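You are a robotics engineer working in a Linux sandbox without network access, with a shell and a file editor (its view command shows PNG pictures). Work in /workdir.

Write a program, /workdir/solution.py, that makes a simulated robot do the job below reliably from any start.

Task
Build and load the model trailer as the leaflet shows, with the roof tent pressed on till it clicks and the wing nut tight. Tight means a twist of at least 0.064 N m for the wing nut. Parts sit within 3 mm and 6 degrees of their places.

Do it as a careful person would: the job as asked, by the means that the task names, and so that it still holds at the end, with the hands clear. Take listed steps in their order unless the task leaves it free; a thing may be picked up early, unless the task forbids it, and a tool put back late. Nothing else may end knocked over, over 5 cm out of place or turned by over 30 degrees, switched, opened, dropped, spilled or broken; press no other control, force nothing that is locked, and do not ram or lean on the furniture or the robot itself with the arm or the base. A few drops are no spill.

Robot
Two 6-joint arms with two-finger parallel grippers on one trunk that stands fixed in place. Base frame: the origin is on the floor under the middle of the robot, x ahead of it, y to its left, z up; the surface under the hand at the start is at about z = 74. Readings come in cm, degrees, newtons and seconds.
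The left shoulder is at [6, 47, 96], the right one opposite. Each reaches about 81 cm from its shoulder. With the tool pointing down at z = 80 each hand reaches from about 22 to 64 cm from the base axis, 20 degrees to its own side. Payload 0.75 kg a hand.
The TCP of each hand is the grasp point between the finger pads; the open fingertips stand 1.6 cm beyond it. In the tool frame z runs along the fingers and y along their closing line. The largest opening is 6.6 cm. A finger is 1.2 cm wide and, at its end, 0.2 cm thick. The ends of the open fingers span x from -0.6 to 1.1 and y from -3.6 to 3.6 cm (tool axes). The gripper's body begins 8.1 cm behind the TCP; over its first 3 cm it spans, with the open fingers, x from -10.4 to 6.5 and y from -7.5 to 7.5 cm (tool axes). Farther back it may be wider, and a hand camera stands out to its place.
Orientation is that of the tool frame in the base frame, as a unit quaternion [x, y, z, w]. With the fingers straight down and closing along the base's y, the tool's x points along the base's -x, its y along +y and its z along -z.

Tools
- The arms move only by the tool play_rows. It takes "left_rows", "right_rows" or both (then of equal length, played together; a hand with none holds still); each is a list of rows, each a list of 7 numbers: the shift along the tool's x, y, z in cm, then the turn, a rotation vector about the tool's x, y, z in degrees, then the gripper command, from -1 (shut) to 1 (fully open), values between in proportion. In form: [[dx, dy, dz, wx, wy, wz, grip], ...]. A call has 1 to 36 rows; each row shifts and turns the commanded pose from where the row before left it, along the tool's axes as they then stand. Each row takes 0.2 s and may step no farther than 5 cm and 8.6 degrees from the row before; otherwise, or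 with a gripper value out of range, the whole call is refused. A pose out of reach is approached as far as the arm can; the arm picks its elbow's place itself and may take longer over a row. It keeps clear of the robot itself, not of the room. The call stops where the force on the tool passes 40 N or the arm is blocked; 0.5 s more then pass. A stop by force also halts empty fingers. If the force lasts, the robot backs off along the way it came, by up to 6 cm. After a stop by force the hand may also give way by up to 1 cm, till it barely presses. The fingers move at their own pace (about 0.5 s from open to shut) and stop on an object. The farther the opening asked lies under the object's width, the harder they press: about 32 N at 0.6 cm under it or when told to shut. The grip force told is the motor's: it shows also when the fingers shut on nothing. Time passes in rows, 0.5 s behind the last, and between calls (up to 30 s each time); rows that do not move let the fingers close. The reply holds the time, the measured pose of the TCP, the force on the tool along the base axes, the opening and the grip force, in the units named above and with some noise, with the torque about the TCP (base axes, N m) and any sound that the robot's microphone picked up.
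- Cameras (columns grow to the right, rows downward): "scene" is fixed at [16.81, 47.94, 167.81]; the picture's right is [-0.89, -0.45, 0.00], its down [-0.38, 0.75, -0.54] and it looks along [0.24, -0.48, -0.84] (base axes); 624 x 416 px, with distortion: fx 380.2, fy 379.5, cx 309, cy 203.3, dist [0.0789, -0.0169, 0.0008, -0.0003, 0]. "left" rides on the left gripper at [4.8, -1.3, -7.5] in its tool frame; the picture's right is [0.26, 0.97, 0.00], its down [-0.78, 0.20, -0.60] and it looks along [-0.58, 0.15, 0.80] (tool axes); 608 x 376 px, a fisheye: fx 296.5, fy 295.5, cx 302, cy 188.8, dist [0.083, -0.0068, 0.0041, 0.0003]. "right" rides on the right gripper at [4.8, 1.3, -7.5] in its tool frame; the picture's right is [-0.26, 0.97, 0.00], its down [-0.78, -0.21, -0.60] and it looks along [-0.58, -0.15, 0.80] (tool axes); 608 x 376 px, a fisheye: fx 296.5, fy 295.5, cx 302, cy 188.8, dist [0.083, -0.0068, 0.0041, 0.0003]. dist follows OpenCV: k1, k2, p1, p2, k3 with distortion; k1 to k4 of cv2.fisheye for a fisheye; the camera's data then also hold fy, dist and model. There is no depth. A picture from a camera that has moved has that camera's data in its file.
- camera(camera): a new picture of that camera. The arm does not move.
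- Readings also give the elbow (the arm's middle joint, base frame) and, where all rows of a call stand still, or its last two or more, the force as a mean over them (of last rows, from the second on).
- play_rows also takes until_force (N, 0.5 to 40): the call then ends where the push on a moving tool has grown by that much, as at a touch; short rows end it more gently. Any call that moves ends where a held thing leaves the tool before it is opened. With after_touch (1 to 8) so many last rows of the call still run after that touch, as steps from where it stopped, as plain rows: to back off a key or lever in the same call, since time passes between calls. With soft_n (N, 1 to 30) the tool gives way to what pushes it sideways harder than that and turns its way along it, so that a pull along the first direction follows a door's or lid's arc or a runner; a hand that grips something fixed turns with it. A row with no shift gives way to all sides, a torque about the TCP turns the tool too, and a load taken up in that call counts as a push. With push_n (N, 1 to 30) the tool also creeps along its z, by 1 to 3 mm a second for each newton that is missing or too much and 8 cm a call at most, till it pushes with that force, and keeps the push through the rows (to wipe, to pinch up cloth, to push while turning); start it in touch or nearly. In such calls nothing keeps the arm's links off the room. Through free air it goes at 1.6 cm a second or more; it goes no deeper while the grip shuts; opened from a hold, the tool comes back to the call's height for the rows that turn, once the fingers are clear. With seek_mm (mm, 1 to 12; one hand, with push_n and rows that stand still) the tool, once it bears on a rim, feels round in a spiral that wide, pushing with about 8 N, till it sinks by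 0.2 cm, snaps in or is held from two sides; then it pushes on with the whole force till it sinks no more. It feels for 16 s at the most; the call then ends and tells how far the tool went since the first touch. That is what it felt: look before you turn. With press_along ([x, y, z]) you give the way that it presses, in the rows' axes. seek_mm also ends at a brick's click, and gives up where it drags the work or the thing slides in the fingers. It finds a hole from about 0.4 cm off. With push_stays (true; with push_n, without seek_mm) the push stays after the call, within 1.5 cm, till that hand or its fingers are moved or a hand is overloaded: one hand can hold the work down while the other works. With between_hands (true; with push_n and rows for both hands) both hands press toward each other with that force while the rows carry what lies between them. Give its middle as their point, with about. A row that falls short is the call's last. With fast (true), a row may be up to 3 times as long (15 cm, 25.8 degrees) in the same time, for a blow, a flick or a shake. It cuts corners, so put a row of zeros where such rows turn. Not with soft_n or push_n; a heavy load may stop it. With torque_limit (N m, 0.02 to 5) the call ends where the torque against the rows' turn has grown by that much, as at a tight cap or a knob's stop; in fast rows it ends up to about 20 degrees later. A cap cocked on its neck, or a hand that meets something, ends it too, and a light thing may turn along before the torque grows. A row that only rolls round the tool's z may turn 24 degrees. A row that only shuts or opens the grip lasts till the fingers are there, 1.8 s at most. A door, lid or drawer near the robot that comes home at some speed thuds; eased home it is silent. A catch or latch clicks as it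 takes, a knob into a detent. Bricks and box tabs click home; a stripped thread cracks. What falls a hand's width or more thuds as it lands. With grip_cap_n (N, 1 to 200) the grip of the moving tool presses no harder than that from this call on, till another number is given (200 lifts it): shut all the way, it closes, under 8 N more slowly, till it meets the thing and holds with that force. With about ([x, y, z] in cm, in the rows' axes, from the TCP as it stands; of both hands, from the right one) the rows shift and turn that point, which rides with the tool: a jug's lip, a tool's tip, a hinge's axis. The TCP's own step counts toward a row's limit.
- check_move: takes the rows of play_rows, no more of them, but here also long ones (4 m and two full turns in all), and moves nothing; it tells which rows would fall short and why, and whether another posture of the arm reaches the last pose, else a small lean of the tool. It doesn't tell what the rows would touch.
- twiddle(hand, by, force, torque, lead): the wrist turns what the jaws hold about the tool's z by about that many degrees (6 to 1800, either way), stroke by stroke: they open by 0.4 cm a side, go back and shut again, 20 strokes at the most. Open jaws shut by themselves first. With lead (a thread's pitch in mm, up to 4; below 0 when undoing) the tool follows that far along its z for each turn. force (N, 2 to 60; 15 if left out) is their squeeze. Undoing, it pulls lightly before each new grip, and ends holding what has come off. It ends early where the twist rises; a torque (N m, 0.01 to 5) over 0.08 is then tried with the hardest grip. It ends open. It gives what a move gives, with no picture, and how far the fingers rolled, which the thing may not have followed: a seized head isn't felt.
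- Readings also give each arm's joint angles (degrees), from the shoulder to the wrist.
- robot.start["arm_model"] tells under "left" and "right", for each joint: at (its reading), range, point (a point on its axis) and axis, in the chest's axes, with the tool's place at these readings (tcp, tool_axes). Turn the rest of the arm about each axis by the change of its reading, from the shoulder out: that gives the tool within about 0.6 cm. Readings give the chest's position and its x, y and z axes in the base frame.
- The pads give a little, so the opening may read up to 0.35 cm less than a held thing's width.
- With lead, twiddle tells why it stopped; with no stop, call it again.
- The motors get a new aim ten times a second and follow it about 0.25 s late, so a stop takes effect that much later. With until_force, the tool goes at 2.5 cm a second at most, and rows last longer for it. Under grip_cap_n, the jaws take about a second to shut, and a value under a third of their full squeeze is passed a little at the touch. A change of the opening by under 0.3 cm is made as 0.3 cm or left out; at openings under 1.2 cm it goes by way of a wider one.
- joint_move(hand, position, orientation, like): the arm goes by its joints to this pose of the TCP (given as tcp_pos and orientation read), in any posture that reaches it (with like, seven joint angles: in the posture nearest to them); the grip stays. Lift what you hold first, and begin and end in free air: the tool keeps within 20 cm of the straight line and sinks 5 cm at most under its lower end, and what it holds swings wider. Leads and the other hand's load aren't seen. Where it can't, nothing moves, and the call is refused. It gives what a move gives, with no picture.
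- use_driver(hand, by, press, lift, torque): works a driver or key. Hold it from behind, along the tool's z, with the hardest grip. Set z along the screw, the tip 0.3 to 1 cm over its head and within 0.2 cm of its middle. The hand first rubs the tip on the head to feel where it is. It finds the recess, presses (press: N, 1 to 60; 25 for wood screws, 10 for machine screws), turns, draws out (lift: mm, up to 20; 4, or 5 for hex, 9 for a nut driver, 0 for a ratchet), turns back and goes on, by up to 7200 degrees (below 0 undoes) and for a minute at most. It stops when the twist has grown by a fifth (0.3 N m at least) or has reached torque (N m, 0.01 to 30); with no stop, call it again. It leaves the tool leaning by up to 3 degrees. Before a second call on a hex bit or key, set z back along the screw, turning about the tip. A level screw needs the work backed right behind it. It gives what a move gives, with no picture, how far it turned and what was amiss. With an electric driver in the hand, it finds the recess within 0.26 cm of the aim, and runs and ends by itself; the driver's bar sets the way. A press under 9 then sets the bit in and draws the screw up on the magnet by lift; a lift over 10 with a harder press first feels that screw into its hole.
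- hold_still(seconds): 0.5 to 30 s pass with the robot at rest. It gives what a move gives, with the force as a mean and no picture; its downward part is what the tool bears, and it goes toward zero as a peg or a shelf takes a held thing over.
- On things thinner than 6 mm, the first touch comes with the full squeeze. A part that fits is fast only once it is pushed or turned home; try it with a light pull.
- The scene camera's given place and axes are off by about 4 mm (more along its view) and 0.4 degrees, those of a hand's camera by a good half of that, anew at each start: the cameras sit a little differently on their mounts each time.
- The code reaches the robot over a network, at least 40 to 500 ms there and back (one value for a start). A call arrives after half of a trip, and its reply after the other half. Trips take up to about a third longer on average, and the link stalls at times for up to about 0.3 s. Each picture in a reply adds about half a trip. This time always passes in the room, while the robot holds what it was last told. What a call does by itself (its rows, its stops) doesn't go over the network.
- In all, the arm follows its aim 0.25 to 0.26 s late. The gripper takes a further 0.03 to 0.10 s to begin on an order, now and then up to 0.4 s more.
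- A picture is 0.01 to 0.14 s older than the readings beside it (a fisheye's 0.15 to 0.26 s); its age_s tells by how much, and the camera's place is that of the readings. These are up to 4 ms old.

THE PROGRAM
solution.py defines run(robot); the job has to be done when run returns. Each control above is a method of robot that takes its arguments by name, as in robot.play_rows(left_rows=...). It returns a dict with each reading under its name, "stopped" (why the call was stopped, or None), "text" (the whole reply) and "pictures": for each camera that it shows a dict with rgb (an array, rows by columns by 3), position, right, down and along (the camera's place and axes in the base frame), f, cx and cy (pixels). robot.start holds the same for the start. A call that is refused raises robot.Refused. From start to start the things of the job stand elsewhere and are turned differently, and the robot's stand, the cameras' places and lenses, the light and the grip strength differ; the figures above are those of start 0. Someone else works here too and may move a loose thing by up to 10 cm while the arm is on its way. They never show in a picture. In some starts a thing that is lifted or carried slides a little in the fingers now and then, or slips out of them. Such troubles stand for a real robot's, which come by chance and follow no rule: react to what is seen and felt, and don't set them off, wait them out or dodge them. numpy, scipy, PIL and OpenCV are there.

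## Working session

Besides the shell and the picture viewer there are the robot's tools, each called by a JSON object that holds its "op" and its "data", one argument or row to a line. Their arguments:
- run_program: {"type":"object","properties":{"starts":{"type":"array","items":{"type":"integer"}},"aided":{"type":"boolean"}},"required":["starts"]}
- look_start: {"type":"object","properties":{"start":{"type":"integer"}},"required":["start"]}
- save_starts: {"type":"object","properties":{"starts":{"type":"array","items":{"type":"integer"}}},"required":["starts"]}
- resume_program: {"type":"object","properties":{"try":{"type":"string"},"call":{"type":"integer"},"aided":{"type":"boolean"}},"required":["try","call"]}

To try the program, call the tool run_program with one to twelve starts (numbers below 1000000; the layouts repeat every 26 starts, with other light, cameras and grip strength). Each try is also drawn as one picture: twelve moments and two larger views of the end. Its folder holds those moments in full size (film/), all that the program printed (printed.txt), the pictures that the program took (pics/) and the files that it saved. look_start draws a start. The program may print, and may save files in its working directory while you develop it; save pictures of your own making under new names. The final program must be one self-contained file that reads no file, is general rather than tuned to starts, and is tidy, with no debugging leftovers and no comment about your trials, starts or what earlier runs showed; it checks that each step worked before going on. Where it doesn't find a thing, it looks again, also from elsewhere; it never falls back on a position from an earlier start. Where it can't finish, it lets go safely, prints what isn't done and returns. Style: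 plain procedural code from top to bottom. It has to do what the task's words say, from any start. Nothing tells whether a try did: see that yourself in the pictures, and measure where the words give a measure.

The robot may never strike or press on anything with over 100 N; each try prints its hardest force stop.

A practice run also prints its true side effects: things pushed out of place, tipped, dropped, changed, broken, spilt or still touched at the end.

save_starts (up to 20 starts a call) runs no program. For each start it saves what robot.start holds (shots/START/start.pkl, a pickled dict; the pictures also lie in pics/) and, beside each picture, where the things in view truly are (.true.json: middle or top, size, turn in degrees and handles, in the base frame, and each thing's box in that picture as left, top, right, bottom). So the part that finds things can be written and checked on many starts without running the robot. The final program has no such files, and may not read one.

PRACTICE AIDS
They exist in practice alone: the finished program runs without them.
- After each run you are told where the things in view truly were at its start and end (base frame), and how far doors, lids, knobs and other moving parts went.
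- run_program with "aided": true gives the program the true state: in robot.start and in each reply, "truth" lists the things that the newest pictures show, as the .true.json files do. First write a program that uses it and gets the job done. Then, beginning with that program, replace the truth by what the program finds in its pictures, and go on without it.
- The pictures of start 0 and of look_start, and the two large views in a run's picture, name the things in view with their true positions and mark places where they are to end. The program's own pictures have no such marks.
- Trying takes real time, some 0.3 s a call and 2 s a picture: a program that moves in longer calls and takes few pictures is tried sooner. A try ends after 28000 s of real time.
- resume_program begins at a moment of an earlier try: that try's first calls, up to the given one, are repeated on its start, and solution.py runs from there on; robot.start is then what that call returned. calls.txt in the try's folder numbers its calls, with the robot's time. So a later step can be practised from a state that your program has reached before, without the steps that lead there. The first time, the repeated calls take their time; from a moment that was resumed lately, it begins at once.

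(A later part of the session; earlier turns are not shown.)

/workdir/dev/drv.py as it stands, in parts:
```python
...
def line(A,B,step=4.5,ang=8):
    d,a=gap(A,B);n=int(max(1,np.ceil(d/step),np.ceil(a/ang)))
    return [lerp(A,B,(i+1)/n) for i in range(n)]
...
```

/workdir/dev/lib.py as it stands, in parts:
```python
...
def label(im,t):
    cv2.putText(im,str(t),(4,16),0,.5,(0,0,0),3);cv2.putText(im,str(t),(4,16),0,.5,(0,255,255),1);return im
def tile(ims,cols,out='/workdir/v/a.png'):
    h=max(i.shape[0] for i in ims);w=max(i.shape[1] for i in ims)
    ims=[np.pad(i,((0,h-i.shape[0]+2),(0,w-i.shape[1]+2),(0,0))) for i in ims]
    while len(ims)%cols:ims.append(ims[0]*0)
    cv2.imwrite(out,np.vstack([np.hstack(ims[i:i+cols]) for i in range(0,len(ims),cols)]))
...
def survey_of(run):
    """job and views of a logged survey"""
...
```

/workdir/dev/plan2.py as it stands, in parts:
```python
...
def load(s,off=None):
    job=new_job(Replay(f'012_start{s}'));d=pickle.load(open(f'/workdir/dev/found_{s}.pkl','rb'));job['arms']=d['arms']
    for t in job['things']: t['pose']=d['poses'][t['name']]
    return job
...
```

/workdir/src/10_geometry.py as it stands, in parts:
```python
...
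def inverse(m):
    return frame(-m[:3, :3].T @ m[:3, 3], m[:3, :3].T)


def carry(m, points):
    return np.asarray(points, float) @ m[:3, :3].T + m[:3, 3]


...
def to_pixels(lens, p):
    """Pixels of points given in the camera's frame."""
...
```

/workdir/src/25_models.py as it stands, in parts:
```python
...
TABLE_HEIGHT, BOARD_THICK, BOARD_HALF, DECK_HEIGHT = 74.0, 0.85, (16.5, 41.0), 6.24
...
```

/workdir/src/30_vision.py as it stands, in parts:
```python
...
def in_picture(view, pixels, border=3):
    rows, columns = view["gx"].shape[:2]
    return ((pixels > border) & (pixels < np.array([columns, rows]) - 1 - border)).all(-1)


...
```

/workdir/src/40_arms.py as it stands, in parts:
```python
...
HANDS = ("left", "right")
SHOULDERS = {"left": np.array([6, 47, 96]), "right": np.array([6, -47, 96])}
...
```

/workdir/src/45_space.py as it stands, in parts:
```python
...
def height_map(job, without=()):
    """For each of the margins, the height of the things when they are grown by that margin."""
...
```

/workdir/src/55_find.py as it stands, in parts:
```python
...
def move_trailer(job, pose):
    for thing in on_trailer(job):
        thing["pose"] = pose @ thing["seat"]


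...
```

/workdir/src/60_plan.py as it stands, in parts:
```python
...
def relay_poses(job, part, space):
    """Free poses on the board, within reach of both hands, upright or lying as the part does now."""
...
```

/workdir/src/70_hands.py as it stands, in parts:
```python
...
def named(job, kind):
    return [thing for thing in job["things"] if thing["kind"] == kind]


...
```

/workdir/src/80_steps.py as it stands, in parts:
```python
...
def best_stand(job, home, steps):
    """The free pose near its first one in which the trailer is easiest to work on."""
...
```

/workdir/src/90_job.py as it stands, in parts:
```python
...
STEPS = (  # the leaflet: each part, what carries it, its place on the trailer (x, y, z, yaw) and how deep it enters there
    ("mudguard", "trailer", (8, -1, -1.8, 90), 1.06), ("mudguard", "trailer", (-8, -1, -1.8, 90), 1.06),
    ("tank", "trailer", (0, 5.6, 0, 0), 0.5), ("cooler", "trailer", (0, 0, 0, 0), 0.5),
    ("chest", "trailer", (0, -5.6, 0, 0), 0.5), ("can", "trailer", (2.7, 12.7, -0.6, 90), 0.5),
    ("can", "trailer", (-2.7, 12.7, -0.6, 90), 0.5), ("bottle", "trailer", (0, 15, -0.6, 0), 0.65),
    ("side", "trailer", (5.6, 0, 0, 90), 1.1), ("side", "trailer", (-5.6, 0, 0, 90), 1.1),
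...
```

```bash
cd /workdir; cat src/70_hands.py src/80_steps.py src/90_job.py
```

```text
# ---------------------------------------------------------------------------------------------
# Handling: looking closely, taking a part, and putting it down.
# ---------------------------------------------------------------------------------------------
SEEN = 0.5


def named(job, kind):
    return [thing for thing in job["things"] if thing["kind"] == kind]


def look(job, hand):
    """A new view from a hand; what it holds is taken to be where it was in the fingers."""
    view, arm = take_view(job, hand), job["arms"][hand]
    if arm["load"]:
        arm["load"]["pose"] = view["tool"] @ arm["hold"]
    return view


def sight(job, view, part, shift, angle):
    """Refits a resting part near where it is believed to be. False if the picture doesn't show it there."""
    doubt = doubt_about(part, part["pose"], shift, angle) + wrist_doubt(view, part["pose"], 0.06, 0.15)
    fit = fit_pose(view, part["shape"], part["pose"], doubt, blockers(job, part))
    trace("   sight", part["name"], fit["match"], fit["count"], to_twist(inverse(part["pose"]) @ fit["pose"]))
    shown(view, part["shape"], fit, "sight " + part["name"])
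    if fit["match"] < (FOUND if part["kind"] == "nut" else SEEN) or fit["count"] < 15:
        return False
    part["pose"] = fit["pose"]
    return True


def sight_load(job, view):
    """Refits a held part, which may have slid in the fingers. False if the picture doesn't show it."""
    arm = job["arms"][view["by"]]
    part, pose, pads = arm["load"], view["tool"] @ arm["hold"], view["tool"] @ frame(FINGERTIP)
    fits = []
    for slide in (0.15, 0.5):
        doubt = spinless(part, seen_from(pose, pads, spread(slide, 0.06, slide, 1.2, 16 * slide, 1.2)))
        fits.append(fit_pose(view, part["shape"], pose, doubt, blockers(job, part)))
    fit = fits[1] if fits[1]["match"] > fits[0]["match"] + 0.06 else fits[0]
    trace("   load", part["name"], fit["match"], fit["count"], to_twist(inverse(pads) @ fit["pose"] @ inverse(pose) @ pads))
    shown(view, part["shape"], fit, "load " + part["name"])
    if fit["match"] < FOUND or fit["count"] < 10:
        return False
    part["pose"], arm["hold"] = fit["pose"], inverse(view["tool"]) @ fit["pose"]
    return True


def sight_trailer(job, view, carrier, shift):
    """Refits the trailer with all that is on it, then by the carrier alone: the things that take the next part."""
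    trailer, load = job["trailer"], on_trailer(job)
    pose = flat(*trailer["pose"][:2, 3], job["board"]["pose"][2, 3] + DECK_HEIGHT, yaw_of(trailer["pose"]))
    doubt = wrist_doubt(view, pose, 0.15, 0.35) + spread(shift, shift, 0.05, 0.1, 0.1, 4 * shift)
    whole = joined([(thing["shape"], thing["seat"]) for thing in load])
    fit = fit_pose(view, whole, pose, doubt, blockers(job, *load))
    trace("   trailer", fit["match"], fit["count"], to_twist(inverse(trailer["pose"]) @ fit["pose"]))
    shown(view, whole, fit, "trailer")
    if fit["match"] < SEEN or fit["count"] < 40:
        return False
    move_trailer(job, fit["pose"])
    if len(load) > 1:
        members = named(job, carrier)
        part = joined([(thing["shape"], thing["seat"]) for thing in members])
        doubt = 4 * fit["doubt"] + spread(0.05, 0.05, 0.03, 0.1, 0.1, 0.2)
        fine = refine_pose(view, part, fit["pose"], fit["pose"], doubt, blockers(job, *members))
        trace("    carrier", fine["match"], fine["count"], to_twist(inverse(fit["pose"]) @ fine["pose"]))
        if fine["match"] > SEEN:
            move_trailer(job, fine["pose"])
    return True


def nearer_hand(point):
    return min(HANDS, key=lambda hand: np.linalg.norm(point - SHOULDERS[hand]))


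def views_round(job, hand, point, distance):
    """Views down onto a point from several sides."""
    outward = np.degrees(np.arctan2(*(point - SHOULDERS[hand])[1::-1]))
    job["arms"][hand]["opening"] = 0 if job["arms"][hand]["load"] else WIDE_OPEN
    for yaw in outward + np.array([-110, -20, 110]):
        pose = look_pose(job, hand, point, distance, yaw, 25, yaw + 180)
        if pose is not None and travel(job, hand, pose):
            yield look(job, hand)


def search(job, part):
    """Looks for a part round where it was last, then all over the table. False if it isn't found."""
    last, part["pose"], views = part["pose"], None, []
    board = job["board"]["pose"]
    points = [] if last is None else [carry(last, part["skin"].mean(0))]
    points += list(carry(board, [(-10, 32, 0), (12, 32, 0), (-8, 8, 0), (-8, -14, 0), (-6, -38, 0), (12, -20, 0)]))
    for point in points:
        point[2] = board[2, 3]
        fresh = list(views_round(job, nearer_hand(point), point, 28))
        views += fresh
        score, pose = locate(job, part, views, likely_spots(job, part, fresh, 8 if part["kind"] == "nut" else 3))
        trace("search", part["name"], point, score, pose is not None and to_twist(pose))
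        if score > (FOUND if part["kind"] == "nut" else SEEN):
            part["pose"] = pose
            return True
    return False


def backed(pose, distance):
    return pose @ frame((0, 0, -distance))


def backed_clear(job, space, pose, distance):
    """The pose, backed off at least so far, and farther till the wide open hand is well clear."""
    fingers = finger_points(job, WIDE_OPEN, WIDE_OPEN / 2)
    while distance < 16 and clearance(job, space, backed(pose, distance), fingers) < 3:
        distance += 1
    return backed(pose, distance)


def roomy_opening(job, space, pose, width, least):
    """An opening for a thing of this width that leaves the most room both inside and outside the fingers."""
    for play, level in ((2.0, 3), (1.4, 3), (1.2, 2), (0.9, 2), (0.7, 1)):
        opening = min(WIDE_OPEN, width + play)
        if play > least and clearance(job, space, pose, finger_points(job, opening)) >= level:
            return opening
    return min(WIDE_OPEN, width + least)


def withdraw(job, hand, distance=7):
    """Draws the open fingers back from a thing, then opens them wide."""
    pose = tool_pose(job, hand)
    glide(job, hand, backed(pose, 2.5), 0.8)
    glide(job, hand, backed_clear(job, height_map(job), pose, distance))
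    set_opening(job, hand, WIDE_OPEN)


def close_on(job, hand, pose, width):
    """Goes in to a pose and shuts the fingers. False unless they then hold something of this width."""
    arm = job["arms"][hand]
    glide(job, hand, backed(pose, 0.6), 0.7)
    if gap(tool_pose(job, hand), backed(pose, 0.6))[0] < 0.7 and settle(job, hand, pose, 0.13):
        trace("   in", to_twist(inverse(pose) @ tool_pose(job, hand)))
        opening = arm["opening"]
        if gap(tool_pose(job, hand), pose)[0] < 0.45 and set_opening(job, hand, 0) and -0.4 < arm["width"] - width < 0.25:
            trace("   shut", arm["width"], width, job["reply"][hand + "_grip_force"])
            return True
        set_opening(job, hand, opening)
    trace("   GRASP FAILED", arm["width"], width, to_twist(inverse(pose) @ tool_pose(job, hand)))
    withdraw(job, hand)
    return False


def take(job, part, move):
    """Goes to a part, looks at it and grips it. False if that didn't work; the part's pose is then what is known."""
    hand, grasp, planned = move["hand"], move["grasp"], part["pose"]
    arm, space = job["arms"][hand], height_map(job, [part["name"]])
    arm["opening"] = WIDE_OPEN
    travel(job, hand, backed_clear(job, height_map(job), planned @ grasp, 7))
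    if not sight(job, look(job, hand), part, 0.35, 4):
        search(job, part)
        return False
    if np.dot(gap(planned, part["pose"]), (1, 0.1)) > 1.6:
        return False
    pose = part["pose"] @ grasp
    set_opening(job, hand, roomy_opening(job, space, pose, move["width"], PLAY_TO_TAKE - 0.1))
    inside = carry(inverse(grasp), part["skin"])
    inside = inside[(np.abs(inside[:, 0] - FINGERTIP[0]) < 1.5) & (np.abs(inside[:, 1]) < move["width"] / 2 + 0.3)]
    glide(job, hand, backed(pose, FINGERTIP[2] - inside[:, 2].min() + 0.9), 1.5)
    if not sight(job, look(job, hand), part, 0.08, 1):
        withdraw(job, hand)
        if not sight(job, look(job, hand), part, 0.35, 4):
            search(job, part)
        part["failed"].append((hand, grasp))
        return False
    if not close_on(job, hand, part["pose"] @ grasp, move["width"]):
        part["failed"].append((hand, grasp))
        return False
    slid = to_twist(inverse(tool_pose(job, hand)) @ part["pose"] @ grasp) * (1, 0, 1, 0, 1, 0)
    arm["load"], arm["hold"], part["failed"], part["seat"] = part, from_twist(slid) @ inverse(grasp), [], None
    arm["held"] = arm["width"]
    return True


def holding(job, hand):
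    """Whether the hand still has its part. If not, the hand is opened."""
    arm = job["arms"][hand]
    if arm["load"] and ("left the tool" in (job["reply"]["stopped"] or "") or arm["width"] < arm["held"] - 0.3):
        trace("   LOST", arm["load"]["name"], arm["width"], tool_pose(job, hand)[:3, 3])
        arm["load"]["pose"], arm["load"] = tool_pose(job, hand) @ arm["hold"], None
        set_opening(job, hand, arm["held"] + PLAY_TO_TAKE)
    return arm["load"] is not None


def carrying_pose(job, hand, pose, height=0.0):
    """The tool's pose that brings the held part to a pose, or so high over it."""
    tool = raised(pose, height) @ inverse(job["arms"][hand]["hold"])
    return within_reach(hand, tool) if strain(hand, tool) == np.inf else tool


def carry_to(job, hand, pose, height):
    """Lifts the held part straight up and takes it over a pose. False if it is lost on the way."""
    glide(job, hand, raised(tool_pose(job, hand), 1.8), 0.6, free=False)
    for _ in range(3):
        if not holding(job, hand) or travel(job, hand, carrying_pose(job, hand, pose, height)):
            break
    return holding(job, hand)


def let_go(job, hand, play):
    arm = job["arms"][hand]
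    part, pose = arm["load"], tool_pose(job, hand)
    opening = roomy_opening(job, height_map(job, [part["name"]]), pose, arm["width"], play)
    part["pose"], arm["load"] = pose @ arm["hold"], None
    set_opening(job, hand, min(opening, arm["width"] + 1.4))
    withdraw(job, hand)


def set_down(job, hand, pose):
    """Puts the held part down on the board. False if it is lost on the way."""
    part = job["arms"][hand]["load"]
    if not carry_to(job, hand, pose, 2.0):
        return False
    sight_load(job, look(job, hand))
    glide(job, hand, carrying_pose(job, hand, pose, 0.7), 0.7)
    glide(job, hand, carrying_pose(job, hand, pose, -0.15), 0.3, free=False)
    if not holding(job, hand):
        return False
    trace("   down", to_twist(inverse(pose) @ tool_pose(job, hand) @ job["arms"][hand]["hold"]))
    let_go(job, hand, PLAY_TO_TAKE)
    part["pose"] = pose
    return True


def misses(part, pose, place):
    """How far a part's foot lies from its place: the most sideways, and the least and most upward."""
    foot = part["skin"][part["skin"][:, 2] < 0.3] * ((0, 0, 1) if part["kind"] == "nut" else 1)
    miss = carry(inverse(place) @ pose, foot) - foot
    return np.linalg.norm(miss[:, :2], axis=1).max(), miss[:, 2].min(), miss[:, 2].max()


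def line_up(job, hand, seat, carrier, heights):
    """Brings the held part down over its seat by stages, looking at each. False if the trailer or the part isn't seen."""
    part, trailer = job["arms"][hand]["load"], job["trailer"]
    for stage, height in enumerate(heights):
        if stage:
            settle(job, hand, carrying_pose(job, hand, trailer["pose"] @ seat, height), 0.1, 2)
        view = look(job, hand)
        if not (holding(job, hand) and sight_load(job, view) and sight_trailer(job, view, carrier, 0.1 if stage else 0.4)):
            return False
        trace("  over", height, np.array(misses(part, part["pose"], trailer["pose"] @ seat)), to_twist(inverse(trailer["pose"] @ seat) @ part["pose"]))
    return True


def clear_height(job, part, pose):
    """How high over a pose a part is clear of everything near it."""
    return -headroom(height_map(job, [part["name"]])[1], carry(pose, part["skin"])) + 0.15


def insert(job, hand, seat, carrier, depth):
    """Takes the held part to its seat on the trailer and lowers it in. False if it didn't go in."""
    arm, trailer = job["arms"][hand], job["trailer"]
    part, left = arm["load"], LET_GO.get(arm["load"]["kind"], 0)
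    clear = max(depth + 0.45, clear_height(job, part, trailer["pose"] @ seat))
    if not carry_to(job, hand, trailer["pose"] @ seat, clear + 1.5):
        return False
    heights = [clear + 1.5, clear] + [depth + 0.45] * int(clear > depth + 1.2)
    for nudge in ((0, 0), (0, 0), (0.15, 0), (-0.15, 0), (0, 0.15), (0, -0.15)):
        if not line_up(job, hand, seat, carrier, heights):
            return False
        heights = [depth + 0.45]
        aim = trailer["pose"] @ seat @ frame((*nudge, 0))
        settle(job, hand, carrying_pose(job, hand, aim, depth + 0.35), 0.08)
        trace("  ready", to_twist(inverse(aim) @ tool_pose(job, hand) @ arm["hold"]))
        if part["kind"] in ("wheel", "nut"):
            if feel_in(job, hand, aim, depth):
                return True
        else:
            glide(job, hand, carrying_pose(job, hand, aim, left - 0.1), 0.35, free=False)
            trace("  lowered", to_twist(inverse(aim) @ tool_pose(job, hand) @ arm["hold"]), job["reply"][hand + "_wrist_force"])
            if not line_up(job, hand, seat, carrier, [0]):
                return False
            aside, _, high = misses(part, part["pose"], trailer["pose"] @ seat)
            if aside < 0.35 and high < max(left + 0.25, depth - 0.4, 0.3):
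                return True
        glide(job, hand, carrying_pose(job, hand, aim, depth + 0.55), 0.5, free=False)
    return False


def feel_in(job, hand, aim, depth):
    """Lowers the held part onto the stud, feeling round for its hole. False if it doesn't go on."""
    arm = job["arms"][hand]
    glide(job, hand, carrying_pose(job, hand, aim, depth - 0.6), 0.3, free=False)
    height = carry(inverse(aim) @ tool_pose(job, hand) @ arm["hold"], (0, 0, 0))[2]
    trace("  on stud", to_twist(inverse(aim) @ tool_pose(job, hand) @ arm["hold"]), job["reply"][hand + "_wrist_force"])
    if height > depth - 0.35:
        down = -tool_pose(job, hand)[2, :3]
        play(job, hand, [arm["aim"]] * 2, push_n=8, seek_mm=4, press_along=[float(v) for v in down])
        trace("  seek", job["reply"]["text"][:400], to_twist(inverse(aim) @ tool_pose(job, hand) @ arm["hold"]))
        arm["aim"] = arm_pose(hand, arm["read"])
    here = tool_pose(job, hand)
    height = carry(inverse(aim) @ here @ arm["hold"], (0, 0, 0))[2]
    if arm["load"]["kind"] == "nut":
        return True
    if height > depth - 0.35:
        return False
    glide(job, hand, raised(here, -height), 0.4, free=False)
    trace("  wheel down", to_twist(inverse(aim) @ tool_pose(job, hand) @ arm["hold"]), job["reply"][hand + "_wrist_force"])
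    return True
# ---------------------------------------------------------------------------------------------
# The steps of the job.
# ---------------------------------------------------------------------------------------------
BRACKET, BRACKET_WIDTH = (-8.2, 3.3, -2.05), 1.36


def reach_cost(job, stand, steps):
    """How hard the places of some steps are to reach with the trailer at a stand."""
    total = 0
    for kind, _, place, _ in steps:
        costs = hold_costs([stand @ flat(*place)], named(job, kind)[0])[0]
        total += min(9, costs.min() if kind in ("can", "bottle") else costs[1].min())
    return total


def best_stand(job, home, steps):
    """The free pose near its first one in which the trailer is easiest to work on."""
    space, points = height_map(job, [thing["name"] for thing in on_trailer(job)])[2], job["trailer"]["skin"]
    options = [(x, y, yaw) for x in (0, -3, -4.3, -5.2) for y in (0, -1, -2) for yaw in (5, 0, -10, -20)]
    stands = [(frame((x, y, 0)) @ home @ turn(2, yaw), 0.02 * abs(yaw) + 0.5 * (np.hypot(x, y) > 4.8) + 0.8 * any((x, y, yaw)))
              for x, y, yaw in options]
    stands = [(stand, cost) for stand, cost in stands if headroom(space, carry(raised(stand, 0.8), points)) > 0]
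    return min(stands, key=lambda entry: entry[1] + reach_cost(job, entry[0], steps), default=(home,))[0]


def draw_trailer(job, stand):
    """Slides the trailer to a stand by its near mudguard bracket."""
    hand, trailer = "right", job["trailer"]
    grasps = np.array([frame(BRACKET) @ pointing(yaw, lean, 0) @ frame((0, 0, 0.7) - FINGERTIP)
                       for yaw in (0, 180) for lean in range(0, 40, 5)])
    for _ in range(4):
        distance, angle = gap(trailer["pose"], stand)
        trace("draw", distance, angle, to_twist(inverse(stand) @ trailer["pose"]))
        if distance < 0.9 and angle < 4:
            return
        costs = strain(hand, trailer["pose"] @ grasps) + strain(hand, stand @ grasps) + 3 * (1 + grasps[:, 2, 2])
        grasp = grasps[costs.argmin()]
        job["arms"][hand]["opening"] = WIDE_OPEN
        travel(job, hand, backed(trailer["pose"] @ grasp, 9))
        if not sight_trailer(job, look(job, hand), "trailer", 0.4):
            continue
        set_opening(job, hand, BRACKET_WIDTH + 0.9)
        glide(job, hand, backed(trailer["pose"] @ grasp, 3.2), 1.5)
        if not sight_trailer(job, look(job, hand), "trailer", 0.1) or not close_on(job, hand, trailer["pose"] @ grasp, BRACKET_WIDTH):
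            continue
        hold = inverse(tool_pose(job, hand)) @ trailer["pose"]
        glide(job, hand, stand @ inverse(hold), 0.7, free=False)
        trace("  drawn", to_twist(inverse(stand) @ tool_pose(job, hand) @ hold), job["arms"][hand]["width"], job["reply"][hand + "_wrist_force"])
        move_trailer(job, tool_pose(job, hand) @ hold)
        glide(job, hand, tool_pose(job, hand), free=False)
        set_opening(job, hand, BRACKET_WIDTH + 0.8)
        withdraw(job, hand, 10)
        view = look(job, hand)
        if not sight_trailer(job, view, "trailer", 0.8):
            fit = find_trailer(job, view, trailer["pose"], 0)
            move_trailer(job, fit["pose"] if fit else trailer["pose"])


def seated(job, hand, part, seat, carrier):
    """Looks whether a part that the hand has just left sits at its seat, and notes it if so."""
    view, trailer = look(job, hand), job["trailer"]
    if not sight_trailer(job, view, carrier, 0.2):
        return False
    part["pose"] = trailer["pose"] @ seat
    if not sight(job, view, part, 0.15, 2):
        return False
    aside, low, high = misses(part, part["pose"], trailer["pose"] @ seat)
    trace("  seated?", aside, low, high, to_twist(inverse(trailer["pose"] @ seat) @ part["pose"]))
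    if aside > 0.3 or high > 0.3:
        return False
    part["seat"] = seat
    return True


def fit_part(job, kind, carrier, place, depth):
    """Brings a part of this kind to its place. False if that can't be done."""
    trailer = job["trailer"]
    loose = [part for part in named(job, kind) if part["seat"] is None]
    part = min(loose, key=lambda part: np.inf if part["pose"] is None else gap(part["pose"], trailer["pose"] @ flat(*place))[0])
    for _ in range(8):
        if part["pose"] is None and not search(job, part):
            return False
        move = plan_move(job, part, trailer["pose"] @ flat(*place))
        if move is None:
            trace("NO PLAN", part["name"])
            return False
        hand, seat = move["hand"], raised(inverse(trailer["pose"]) @ move["goal"], -LET_GO.get(kind, 0))
        trace("MOVE", part["name"], hand, move["last"], move["cost"], move["width"], "lean", 180 - tilt_of(part["pose"] @ move["grasp"]), 180 - tilt_of(move["goal"] @ move["grasp"]), move["grasp"][:3, 3], move["goal"][:3, 3], job["reply"]["time"])
        if not take(job, part, move):
            continue
        if not move["last"]:
            if not set_down(job, hand, move["goal"]):
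                search(job, part)
            continue
        done = insert(job, hand, seat, carrier, depth)
        if not holding(job, hand):
            search(job, part)
            continue
        if kind == "nut":
            return True
        if kind == "tent" and done:
            play(job, hand, [job["arms"][hand]["aim"]] * 10, push_n=25, press_along=[float(v) for v in -tool_pose(job, hand)[2, :3]])
            trace("  pressed", job["reply"]["text"][:600], to_twist(inverse(trailer["pose"] @ seat) @ tool_pose(job, hand) @ job["arms"][hand]["hold"]))
            job["arms"][hand]["aim"] = arm_pose(hand, job["arms"][hand]["read"])
        if not done:
            trace("INSERT FAILED")
            return False
        let_go(job, hand, PLAY_TO_LEAVE)
        if seated(job, hand, part, seat, carrier):
            return True
    return False
# ---------------------------------------------------------------------------------------------
# The job.
# ---------------------------------------------------------------------------------------------
MODELS = {"board": board_model, "trailer": trailer_model, "mudguard": mudguard_model, "tank": tank_model,
          "cooler": cooler_model, "chest": chest_model, "can": can_model, "bottle": bottle_model,
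          "side": side_model, "end": end_model, "hoop": hoop_model, "rack": rack_model, "wheel": wheel_model,
          "tent": tent_model, "nut": nut_model}
STEPS = (  # the leaflet: each part, what carries it, its place on the trailer (x, y, z, yaw) and how deep it enters there
    ("mudguard", "trailer", (8, -1, -1.8, 90), 1.06), ("mudguard", "trailer", (-8, -1, -1.8, 90), 1.06),
    ("tank", "trailer", (0, 5.6, 0, 0), 0.5), ("cooler", "trailer", (0, 0, 0, 0), 0.5),
    ("chest", "trailer", (0, -5.6, 0, 0), 0.5), ("can", "trailer", (2.7, 12.7, -0.6, 90), 0.5),
    ("can", "trailer", (-2.7, 12.7, -0.6, 90), 0.5), ("bottle", "trailer", (0, 15, -0.6, 0), 0.65),
    ("side", "trailer", (5.6, 0, 0, 90), 1.1), ("side", "trailer", (-5.6, 0, 0, 90), 1.1),
    ("end", "trailer", (0, 9.4, 0, 0), 1.1), ("end", "trailer", (0, -9.4, 0, 0), 1.1),
    ("hoop", "trailer", (0, 9.4, 0, 0), 1.1), ("hoop", "trailer", (0, -9.4, 0, 0), 1.1),
    ("rack", "hoop", (0, 0, 7.33, 0), 1.0), ("wheel", "rack", (0, -5.22, 7.63, 0), 3.15),
    ("tent", "rack", (0, 3.7, 7.63, 90), 0.5), ("nut", "rack", (0, -5.22, 9.85, 0), 0.93))


def new_job(robot):
    job = {"robot": robot, "reply": robot.start, "gripper": gripper_model(), "things": [],
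           "arms": {hand: new_arm(robot.start, hand) for hand in HANDS}}
    for kind, model in MODELS.items():
        shape = make_shape(*model(), 0.6 if kind == "board" else 0.3)
        points = None if kind == "board" else skin(shape["solids"], 0.5)
        grasps = grasps_of(kind) if kind in GRIPS else None
        for number in range(2 if kind in ("mudguard", "can", "side", "end", "hoop") else 1):
            job["things"].append({"name": f"{kind} {number + 1}", "kind": kind, "shape": shape, "skin": points,
                                  "grasps": grasps, "pose": None, "failed": [], "seat": None})
    job["board"], job["trailer"] = job["things"][:2]
    job["trailer"]["seat"] = np.eye(4)
    for hand in HANDS:
        job["arms"][hand]["mount"] = measure_mount(job, hand, robot.start["pictures"][hand])
    return job


def run(robot):
    job = new_job(robot)
    find_parts(job, survey(job))
    job["home"] = job["trailer"]["pose"]
    build(job, 0)


def build(job, first):
    for number, step in enumerate(STEPS):
        if number < first:
            continue
        checkpoint(job, number)
        if number == 0:
            job["stand"] = best_stand(job, job["home"], STEPS[1:])
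            easy = reach_cost(job, job["stand"], STEPS[:1]) < 1.2
            draw_trailer(job, job["stand"] if easy else best_stand(job, job["home"], STEPS[:1]))
        if number == 1:
            draw_trailer(job, job["stand"])
        if not fit_part(job, *step):
            print("Not done:", step[0], number)
            return
    checkpoint(job, len(STEPS))
```

```bash
cd /workdir/dev; ls; cat tail.py lib.py plan2.py plan4.py
```

```text
__pycache__
ba5.pkl
ba5b.pkl
ba5c.pkl
calib1.py
cam.py
cams5.pkl
col.pkl
col.py
cover.py
drv.py
found_1.pkl
found_11.pkl
found_12.pkl
found_16.pkl
found_17.pkl
found_2.pkl
found_20.pkl
found_22.pkl
found_25.pkl
found_5.pkl
found_7.pkl
found_8.pkl
kin.py
lib.py
meas.py
mkjobs.py
models_new.py
plan1.pkl
plan1.py
plan2.py
plan3.py
plan4.py
sfm1.pkl
sfm1.py
sfm2.pkl
sfm2.py
sheet.py
t1.py
t10.py
t11.py
t12.py
t2.py
t3.py
t4.py
t5.py
t6.py
t7.py
t8.py
t9.py
tail.py
tstat.py
tune.py
tune_a.py
tune_b.py
tune_c.py
tune_d.py
tune_e.py
tune_f.py
x_fine.py
x_steps.py
x_survey.py
x_survey2.py
z.py


# ---- development harness (not part of the final program) ----
import pickle as _pickle, time as _time, traceback as _traceback
np.set_printoptions(suppress=True, linewidth=220, precision=2)
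_state = {"calls": 0, "t0": _time.time(), "robot": 0.0}


_trace_file = open("trace.txt", "a")


def trace(*items):
    print(f"[{_state['calls']}]", *(f"{x:.2f}" if isinstance(x, (float, np.floating)) else x for x in items), flush=True, file=_trace_file)


def _slim(reply):
    out = dict(reply)
    out["pictures"] = {k: {a: b for a, b in p.items() if a != "rgb"} for k, p in (reply.get("pictures") or {}).items()}
    return out


class _Log:
    def __init__(self, robot):
        self.robot, self.start, self.Refused = robot, robot.start, robot.Refused
        self.file = open("log.pkl", "wb")
        _pickle.dump(("start", {}, _slim(robot.start)), self.file)

    def __getattr__(self, name):
        def call(**arguments):
            t = _time.time()
            reply = getattr(self.robot, name)(**arguments)
            _state["robot"] += _time.time() - t
            _state["calls"] += 1
            _pickle.dump((name, arguments, {**_slim(reply), "real": _time.time() - t}), self.file)
            self.file.flush()
            if reply["stopped"] or "out of reach" in reply["text"] or "ound" in reply["text"].replace("round", ""):
                trace("NOTE", name, [line for line in reply["text"].split("\n") if not line.startswith(("left", "right", "chest", "time"))])
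            return reply
        return call


def shown(view, shape, fit, label):
    with open("fits.pkl", "ab") as f:
        _pickle.dump({"call": _state["calls"], "label": label, "by": view["by"], "camera": view["camera"], "tool": view["tool"], "width": view["width"],
                      "pose": fit["pose"], "match": fit["match"], "count": fit["count"],
                      "things": {t["name"]: (t["pose"], t["seat"]) for t in _state["job"]["things"]}}, f)


_new_job = new_job


def new_job(robot):
    _state["job"] = _new_job(robot)
    return _state["job"]


def checkpoint(job, label):
    kept = {k: v for k, v in job.items() if k not in ("robot", "gripper", "things", "board", "trailer", "reply")}
    kept["arms"] = {h: {**a, "load": a["load"] and a["load"]["name"]} for h, a in job["arms"].items()}
    kept["poses"] = {t["name"]: (t["pose"], t["seat"]) for t in job["things"]}
    kept["label"] = label
    with open(f"ck_{_state['calls']}.pkl", "wb") as f:
        _pickle.dump(kept, f)
    trace("CHECKPOINT", label, "time", job["reply"]["time"], "real", _time.time() - _state["t0"])


_run = run


def run(robot):
    print("began", _time.strftime("%H:%M:%S"))
    try:
        _run(_Log(robot))
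    except Exception:
        print(_traceback.format_exc()[-400:]); trace(_traceback.format_exc())
    print("ended", _time.strftime("%H:%M:%S"), "calls", _state["calls"], "real", round(_time.time() - _state["t0"]), "in robot", round(_state["robot"]), "cpu", round(_time.process_time()))
"""all source sections in one namespace, with the file names kept for tracebacks"""
import glob as _g, os as _o
for _f in sorted(_g.glob('/workdir/src/*.py')):
    if _o.path.basename(_f) < _o.environ.get('UPTO','99'): exec(compile(open(_f).read(),_f,'exec'))
np.set_printoptions(suppress=True,linewidth=200,precision=2)
def draw(view,items,scale=2,g=.6,others=()):
    im=np.ascontiguousarray((255*(view['lens']['rgb']/255.)**g).astype(np.uint8)[:,:,::-1])
    im=cv2.resize(im,None,fx=scale,fy=scale,interpolation=cv2.INTER_CUBIC)
    for shape,pose,*rest in items:
        idx=visible_edges(view,shape,pose,others)
        if not len(idx): continue
        px,n,w,m=project_edges(view,shape,pose,idx);pl,cl=edge_peaks(view,px,n,6)
        hit=((np.abs(pl)<1)*np.minimum(1,3*cl)).max(1)
        for p,nn,h in zip(px,n,hit):
            t=np.array([nn[1],-nn[0]])*1.2;a=((p+.5)*scale-.5-t)*16;b=((p+.5)*scale-.5+t)*16
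            cv2.line(im,tuple(a.astype(int)),tuple(b.astype(int)),rest[0] if rest else (0,255,0) if h>.5 else (255,0,255),1,cv2.LINE_AA,4)
    return im
def crop(im,view,shape,pose,n=380,scale=2,pad=12):
    px=to_pixels(view['lens'],carry(inverse(view['camera'])@pose,shape['points']))
    px=px[in_picture(view,px,0)]
    if not len(px): return np.zeros((n,n,3),np.uint8)
    c=(px.min(0)+px.max(0))/2;h=(px.max(0)-px.min(0)).max()/2+pad;s=n/2/h/scale
    return cv2.warpAffine(im,np.array([[s,0,n/2-c[0]*scale*s],[0,s,n/2-c[1]*scale*s]]),(n,n),flags=cv2.INTER_AREA if s<1 else cv2.INTER_LINEAR)
def label(im,t):
    cv2.putText(im,str(t),(4,16),0,.5,(0,0,0),3);cv2.putText(im,str(t),(4,16),0,.5,(0,255,255),1);return im
def tile(ims,cols,out='/workdir/v/a.png'):
    h=max(i.shape[0] for i in ims);w=max(i.shape[1] for i in ims)
    ims=[np.pad(i,((0,h-i.shape[0]+2),(0,w-i.shape[1]+2),(0,0))) for i in ims]
    while len(ims)%cols:ims.append(ims[0]*0)
    cv2.imwrite(out,np.vstack([np.hstack(ims[i:i+cols]) for i in range(0,len(ims),cols)]))
import pickle, time, json
def trace(*items): print(*(f"{x:.2f}" if isinstance(x,(float,np.floating)) else x for x in items))
def checkpoint(*a): pass
def shown(*a): pass
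_PIC={}
def load_log(run):
    out=[];d=(_g.glob(f'/workdir/runs/{run}') or _g.glob(f'/workdir/runs/{run}*'))[0]
    with open(d+'/log.pkl','rb') as f:
        while True:
            try: out.append(pickle.load(f))
            except EOFError: break
    numbers=sorted({int(_o.path.basename(p).split('_')[0]) for p in _g.glob(d+'/pics/*.png')})
    calls=[i for i,e in enumerate(out) if e[2]['pictures']]
    _PIC[d]=dict(zip(calls[::-1],numbers[::-1])) if len(calls)!=len(numbers) else dict(zip(calls,numbers))
    return d,out
def with_pictures(d,n,reply):
    reply=dict(reply);reply['pictures']={k:{**p,'rgb':cv2.imread(f'{d}/pics/{_PIC[d][n]:03d}_{k}.png')[:,:,::-1].copy()} for k,p in reply['pictures'].items()}
    return reply
class Replay:
    """feeds the replies of a logged try back to the code"""
    class Refused(Exception): pass
    class Done(Exception): pass
    def __init__(s,run,n=0):
        s.d,s.log=load_log(run);s.n=n;s.start=with_pictures(s.d,0,s.log[0][2])
    def __getattr__(s,name):
        def call(**k):
            s.n+=1
            if s.n>=len(s.log) or s.log[s.n][0]!=name: raise s.Done(s.n)
            return with_pictures(s.d,s.n,s.log[s.n][2])
        return call
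def survey_of(run):
    """job and views of a logged survey"""
    d,L=load_log(run);ck=sorted(_g.glob(d+'/ck_*.pkl'),key=lambda f:int(f.split('_')[-1][:-4]))[0]
    old=pickle.load(open(ck,'rb'));n=int(ck.split('_')[-1][:-4])
    job=new_job(Replay(run));job['arms']=old['arms'];job['board']['pose']=old['board']['pose'];job['trailer']['pose']=old['trailer']['pose']
    views=[];last=None
    for i,(name,k,r) in enumerate(L[:n+1]):
        if name=='camera':
            h=k['camera'];p=with_pictures(d,i,r)['pictures'][h]
            views.append(aim_view(job,{**make_view(p,None),'by':h,'read':read_joints(last,h),'width':last[h+'_gripper_width']}))
        else: last=r
    return job,views
KIND={'model water tank':'tank','model cool box':'cooler','model tool chest':'chest','model gas bottle':'bottle','model fuel can':'can','model mudguard':'mudguard','long side panel':'side','short end panel':'end','rack hoop':'hoop','roof rack':'rack','trailer spare wheel':'wheel'}
def truth_of(start):
    T={}
    for c in ['scene','left','right']:
        for t in json.load(open(f'/workdir/shots/{start%26}/pics/000_{c}.true.json'))['things']: T[(t['name'],tuple(t['centre']))]={**t,'kind':KIND[t['name']]}
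    return list(T.values())
def truth_pose(t,shape):
    low,high=np.vstack(shape['solids']).min(0),np.vstack(shape['solids']).max(0)
    swap=(t['size'][0]>t['size'][1])!=(high[0]-low[0]>high[1]-low[1])
    return flat(*t['centre'],t['yaw']+90*swap)@frame(-(low+high)/2)
STARTS11=[1,6,8,10,11,14,15,16,17,21,23,25]
from lib import *
import sys
def load(s,off=None):
    job=new_job(Replay(f'012_start{s}'));d=pickle.load(open(f'/workdir/dev/found_{s}.pkl','rb'));job['arms']=d['arms']
    for t in job['things']: t['pose']=d['poses'][t['name']]
    return job
def lean_of(m): return np.degrees(np.arccos(-m[2,2]))
def dry(job):
    out=[];done=set()
    for kind,base,pl,depth in STEPS:
        b=[t for t in job['things'] if t['kind']==base][0];place=b['pose']@flat(*pl)
        part=min([t for t in job['things'] if t['kind']==kind and t['name'] not in done],key=lambda t:np.linalg.norm(t['pose'][:3,3]-place[:3,3]))
        s=kind[:4]
        for k in range(4):
            m=plan_move(job,part,place)
            if m is None: s+=' NONE';break
            s+=f" {m['hand'][0].upper()}{lean_of(part['pose']@m['grasp']):.0f}>{lean_of(m['goal']@m['grasp']):.0f}"
            if m['last']: s+=f"({m['cost']:.1f})";break
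            part['pose']=m['goal']
        part['pose']=place;done.add(part['name']);out.append(s)
    return ' | '.join(out)
if __name__=='__main__':
  for s in eval(sys.argv[1]):
    job=load(s);t0=time.time();r=dry(job);print(s,job['board']['pose'][:2,3].round(),f'{time.time()-t0:.0f}s',r,flush=True)
from plan2 import *
for s in eval(sys.argv[1]):
    job=load(s);t0=time.time();home=job['trailer']['pose']
    st=best_stand(job,home,STEPS[1:]);c=reach_cost(job,st,STEPS[:1]);f=st if c<1.2 else best_stand(job,home,STEPS[:1])
    print(s,job['board']['pose'][:2,3].round(),to_twist(inverse(home)@st)[[0,1,5]],f'{c:.1f}',to_twist(inverse(home)@f)[[0,1,5]],f'{time.time()-t0:.0f}s')
    out=[]
    for n,(kind,base,pl,depth) in enumerate(STEPS):
        move_trailer(job,st if n else f);place=job['trailer']['pose']@flat(*pl)
        part=min([t for t in named(job,kind) if t['seat'] is None],key=lambda t:np.linalg.norm(t['pose'][:3,3]-place[:3,3]))
        r=kind[:4]
        for k in range(4):
            m=plan_move(job,part,place)
            if m is None: r+=' NONE';break
            r+=f" {m['hand'][0].upper()}{lean_of(part['pose']@m['grasp']):.0f}>{lean_of(m['goal']@m['grasp']):.0f}"
            if m['last']: r+=f"({m['cost']:.1f})";break
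            part['pose']=m['goal']
        part['seat']=flat(*pl);out.append(r)
    print('   ',f'{time.time()-t0:.0f}s',' | '.join(out),flush=True)
```

View /workdir/start0/pics/000_scene.png

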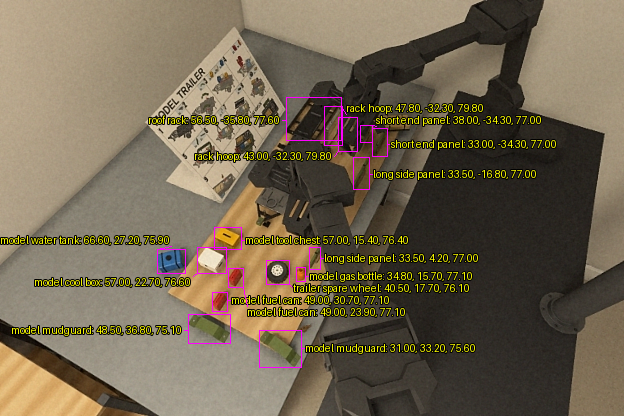

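```bash
cd /workdir/dev; cat > map1.py <<'EOF'
from plan2 import *
def topmap(job,extra=(),scale=9):
    # x up, y left
    W,H=int(120*scale),int(60*scale)
    im=np.full((H,W,3),230,np.uint8)
    def px(p): return np.c_[(62-p[:,1])*scale,(78-p[:,0])*scale].astype(np.int32)
    sol=[(carry(t['pose'],s),t['kind']) for t in job['things'] if t['pose'] is not None for s in t['shape']['solids']]
    for s,k in sorted(sol,key=lambda e:e[0][:,2].max()):
        h=s[:,2].max()-74;c=(150,190,220) if k=='board' and h<1 else tuple(int(v) for v in np.array((200,160,120))*max(0.1,1-h/12))
        cv2.fillConvexPoly(im,cv2.convexHull(px(s)),c);cv2.polylines(im,[cv2.convexHull(px(s))],True,(0,0,0),1)
    for h in HANDS:
        for r in (55,60,70): cv2.circle(im,tuple(px(SHOULDERS[h][None].astype(float))[0].tolist()),int(r*scale),(0,0,255) if h=='left' else (0,160,0),1)
    for p in extra: cv2.circle(im,tuple(px(p[None,:3,3])[0].tolist()),3,(255,0,255),-1)
    return im
if __name__=='__main__':
  ims=[]
  for s in eval(sys.argv[1]):
    job=load(s);home=job['trailer']['pose'];st=best_stand(job,home,STEPS[1:]);move_trailer(job,st)
    part=named(job,'tank')[0];R=relay_poses(job,part,height_map(job,[part['name']]))
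    ims.append(label(topmap(job,R),f'{s} {len(R)}'))
  tile(ims,1)
EOF
python3 map1.py "[1,5]"
```

```text
(no output)
```

View /workdir/v/a.png

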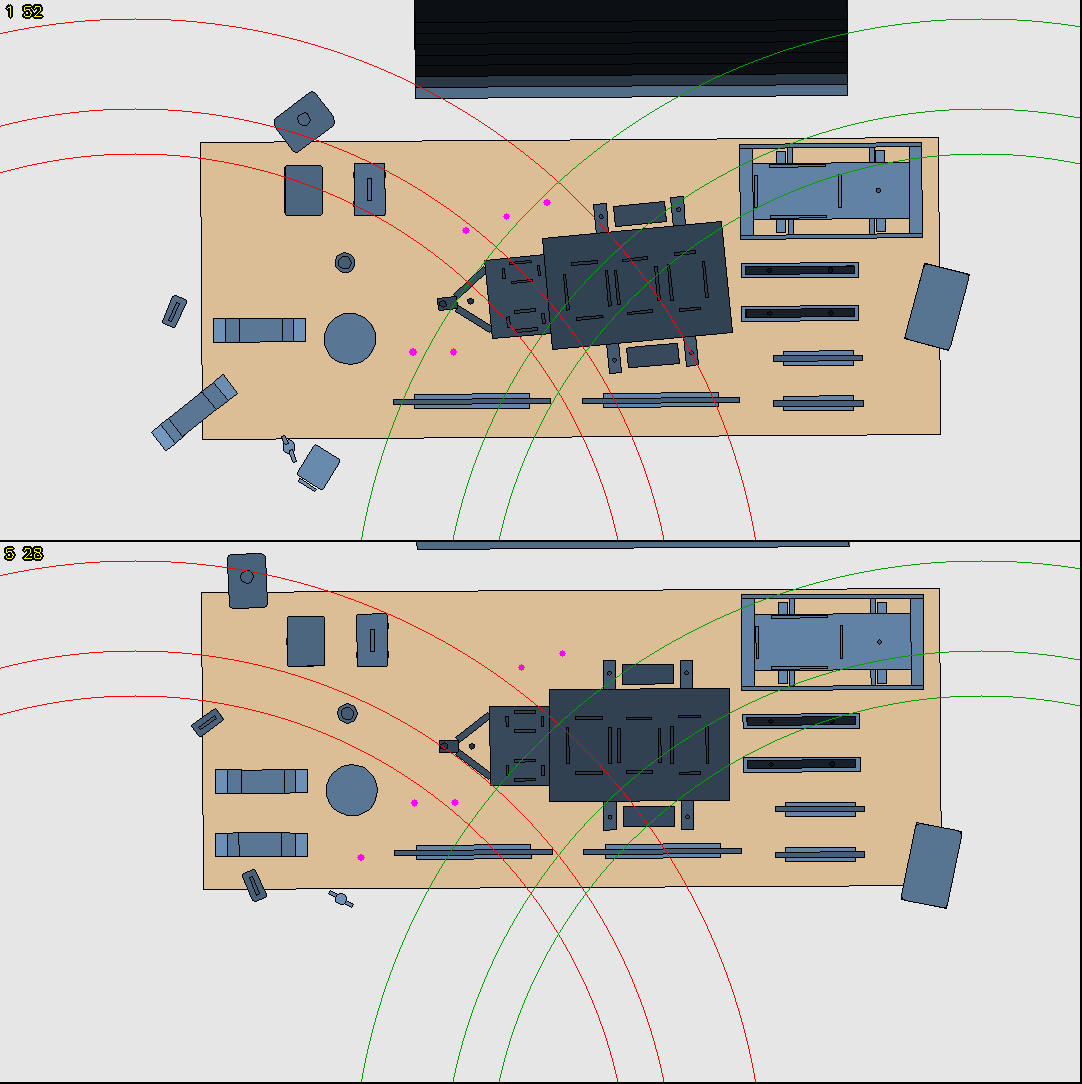

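```bash
cd /workdir/dev; cat > edge1.py <<'EOF'
from lib import *
ims=[]
for s in [1,2,5,7,8,11,12,16,17,20,22,25]:
    job,views=survey_of(f'012_start{s}')
    B=job['board']['pose']
    x,y=np.meshgrid(np.arange(-12,-27,-.1),np.arange(50,-50,-.1),indexing='ij')
    g=carry(B,np.stack([x,y,np.full(x.shape,-BOARD_THICK)],-1));acc=0;w=1e-6
    for v in views:
        l=carry(inverse(v['camera']),g);p=to_pixels(v['lens'],l).astype(np.float32)
        ok=in_picture(v,p)&(l[...,2]>1)&(p[...,1]<270)
        ww=ok/np.linalg.norm(l,axis=2)**6*1e8
        acc=acc+cv2.remap(v['lens']['rgb'],p,None,cv2.INTER_LINEAR)*ww[...,None];w=w+ww
    im=np.ascontiguousarray((255*(acc/w[...,None]/255)**.6).astype(np.uint8)[:,:,::-1])
    for xx in (-16.5,-21.5):
        for c in range(0,1000,40): cv2.line(im,(c,int((-12-xx)*10)),(c+8,int((-12-xx)*10)),(0,0,255),1)
    ims.append(label(im,s))
tile(ims,2)
EOF
python3 edge1.py
```

```text
(no output)
```

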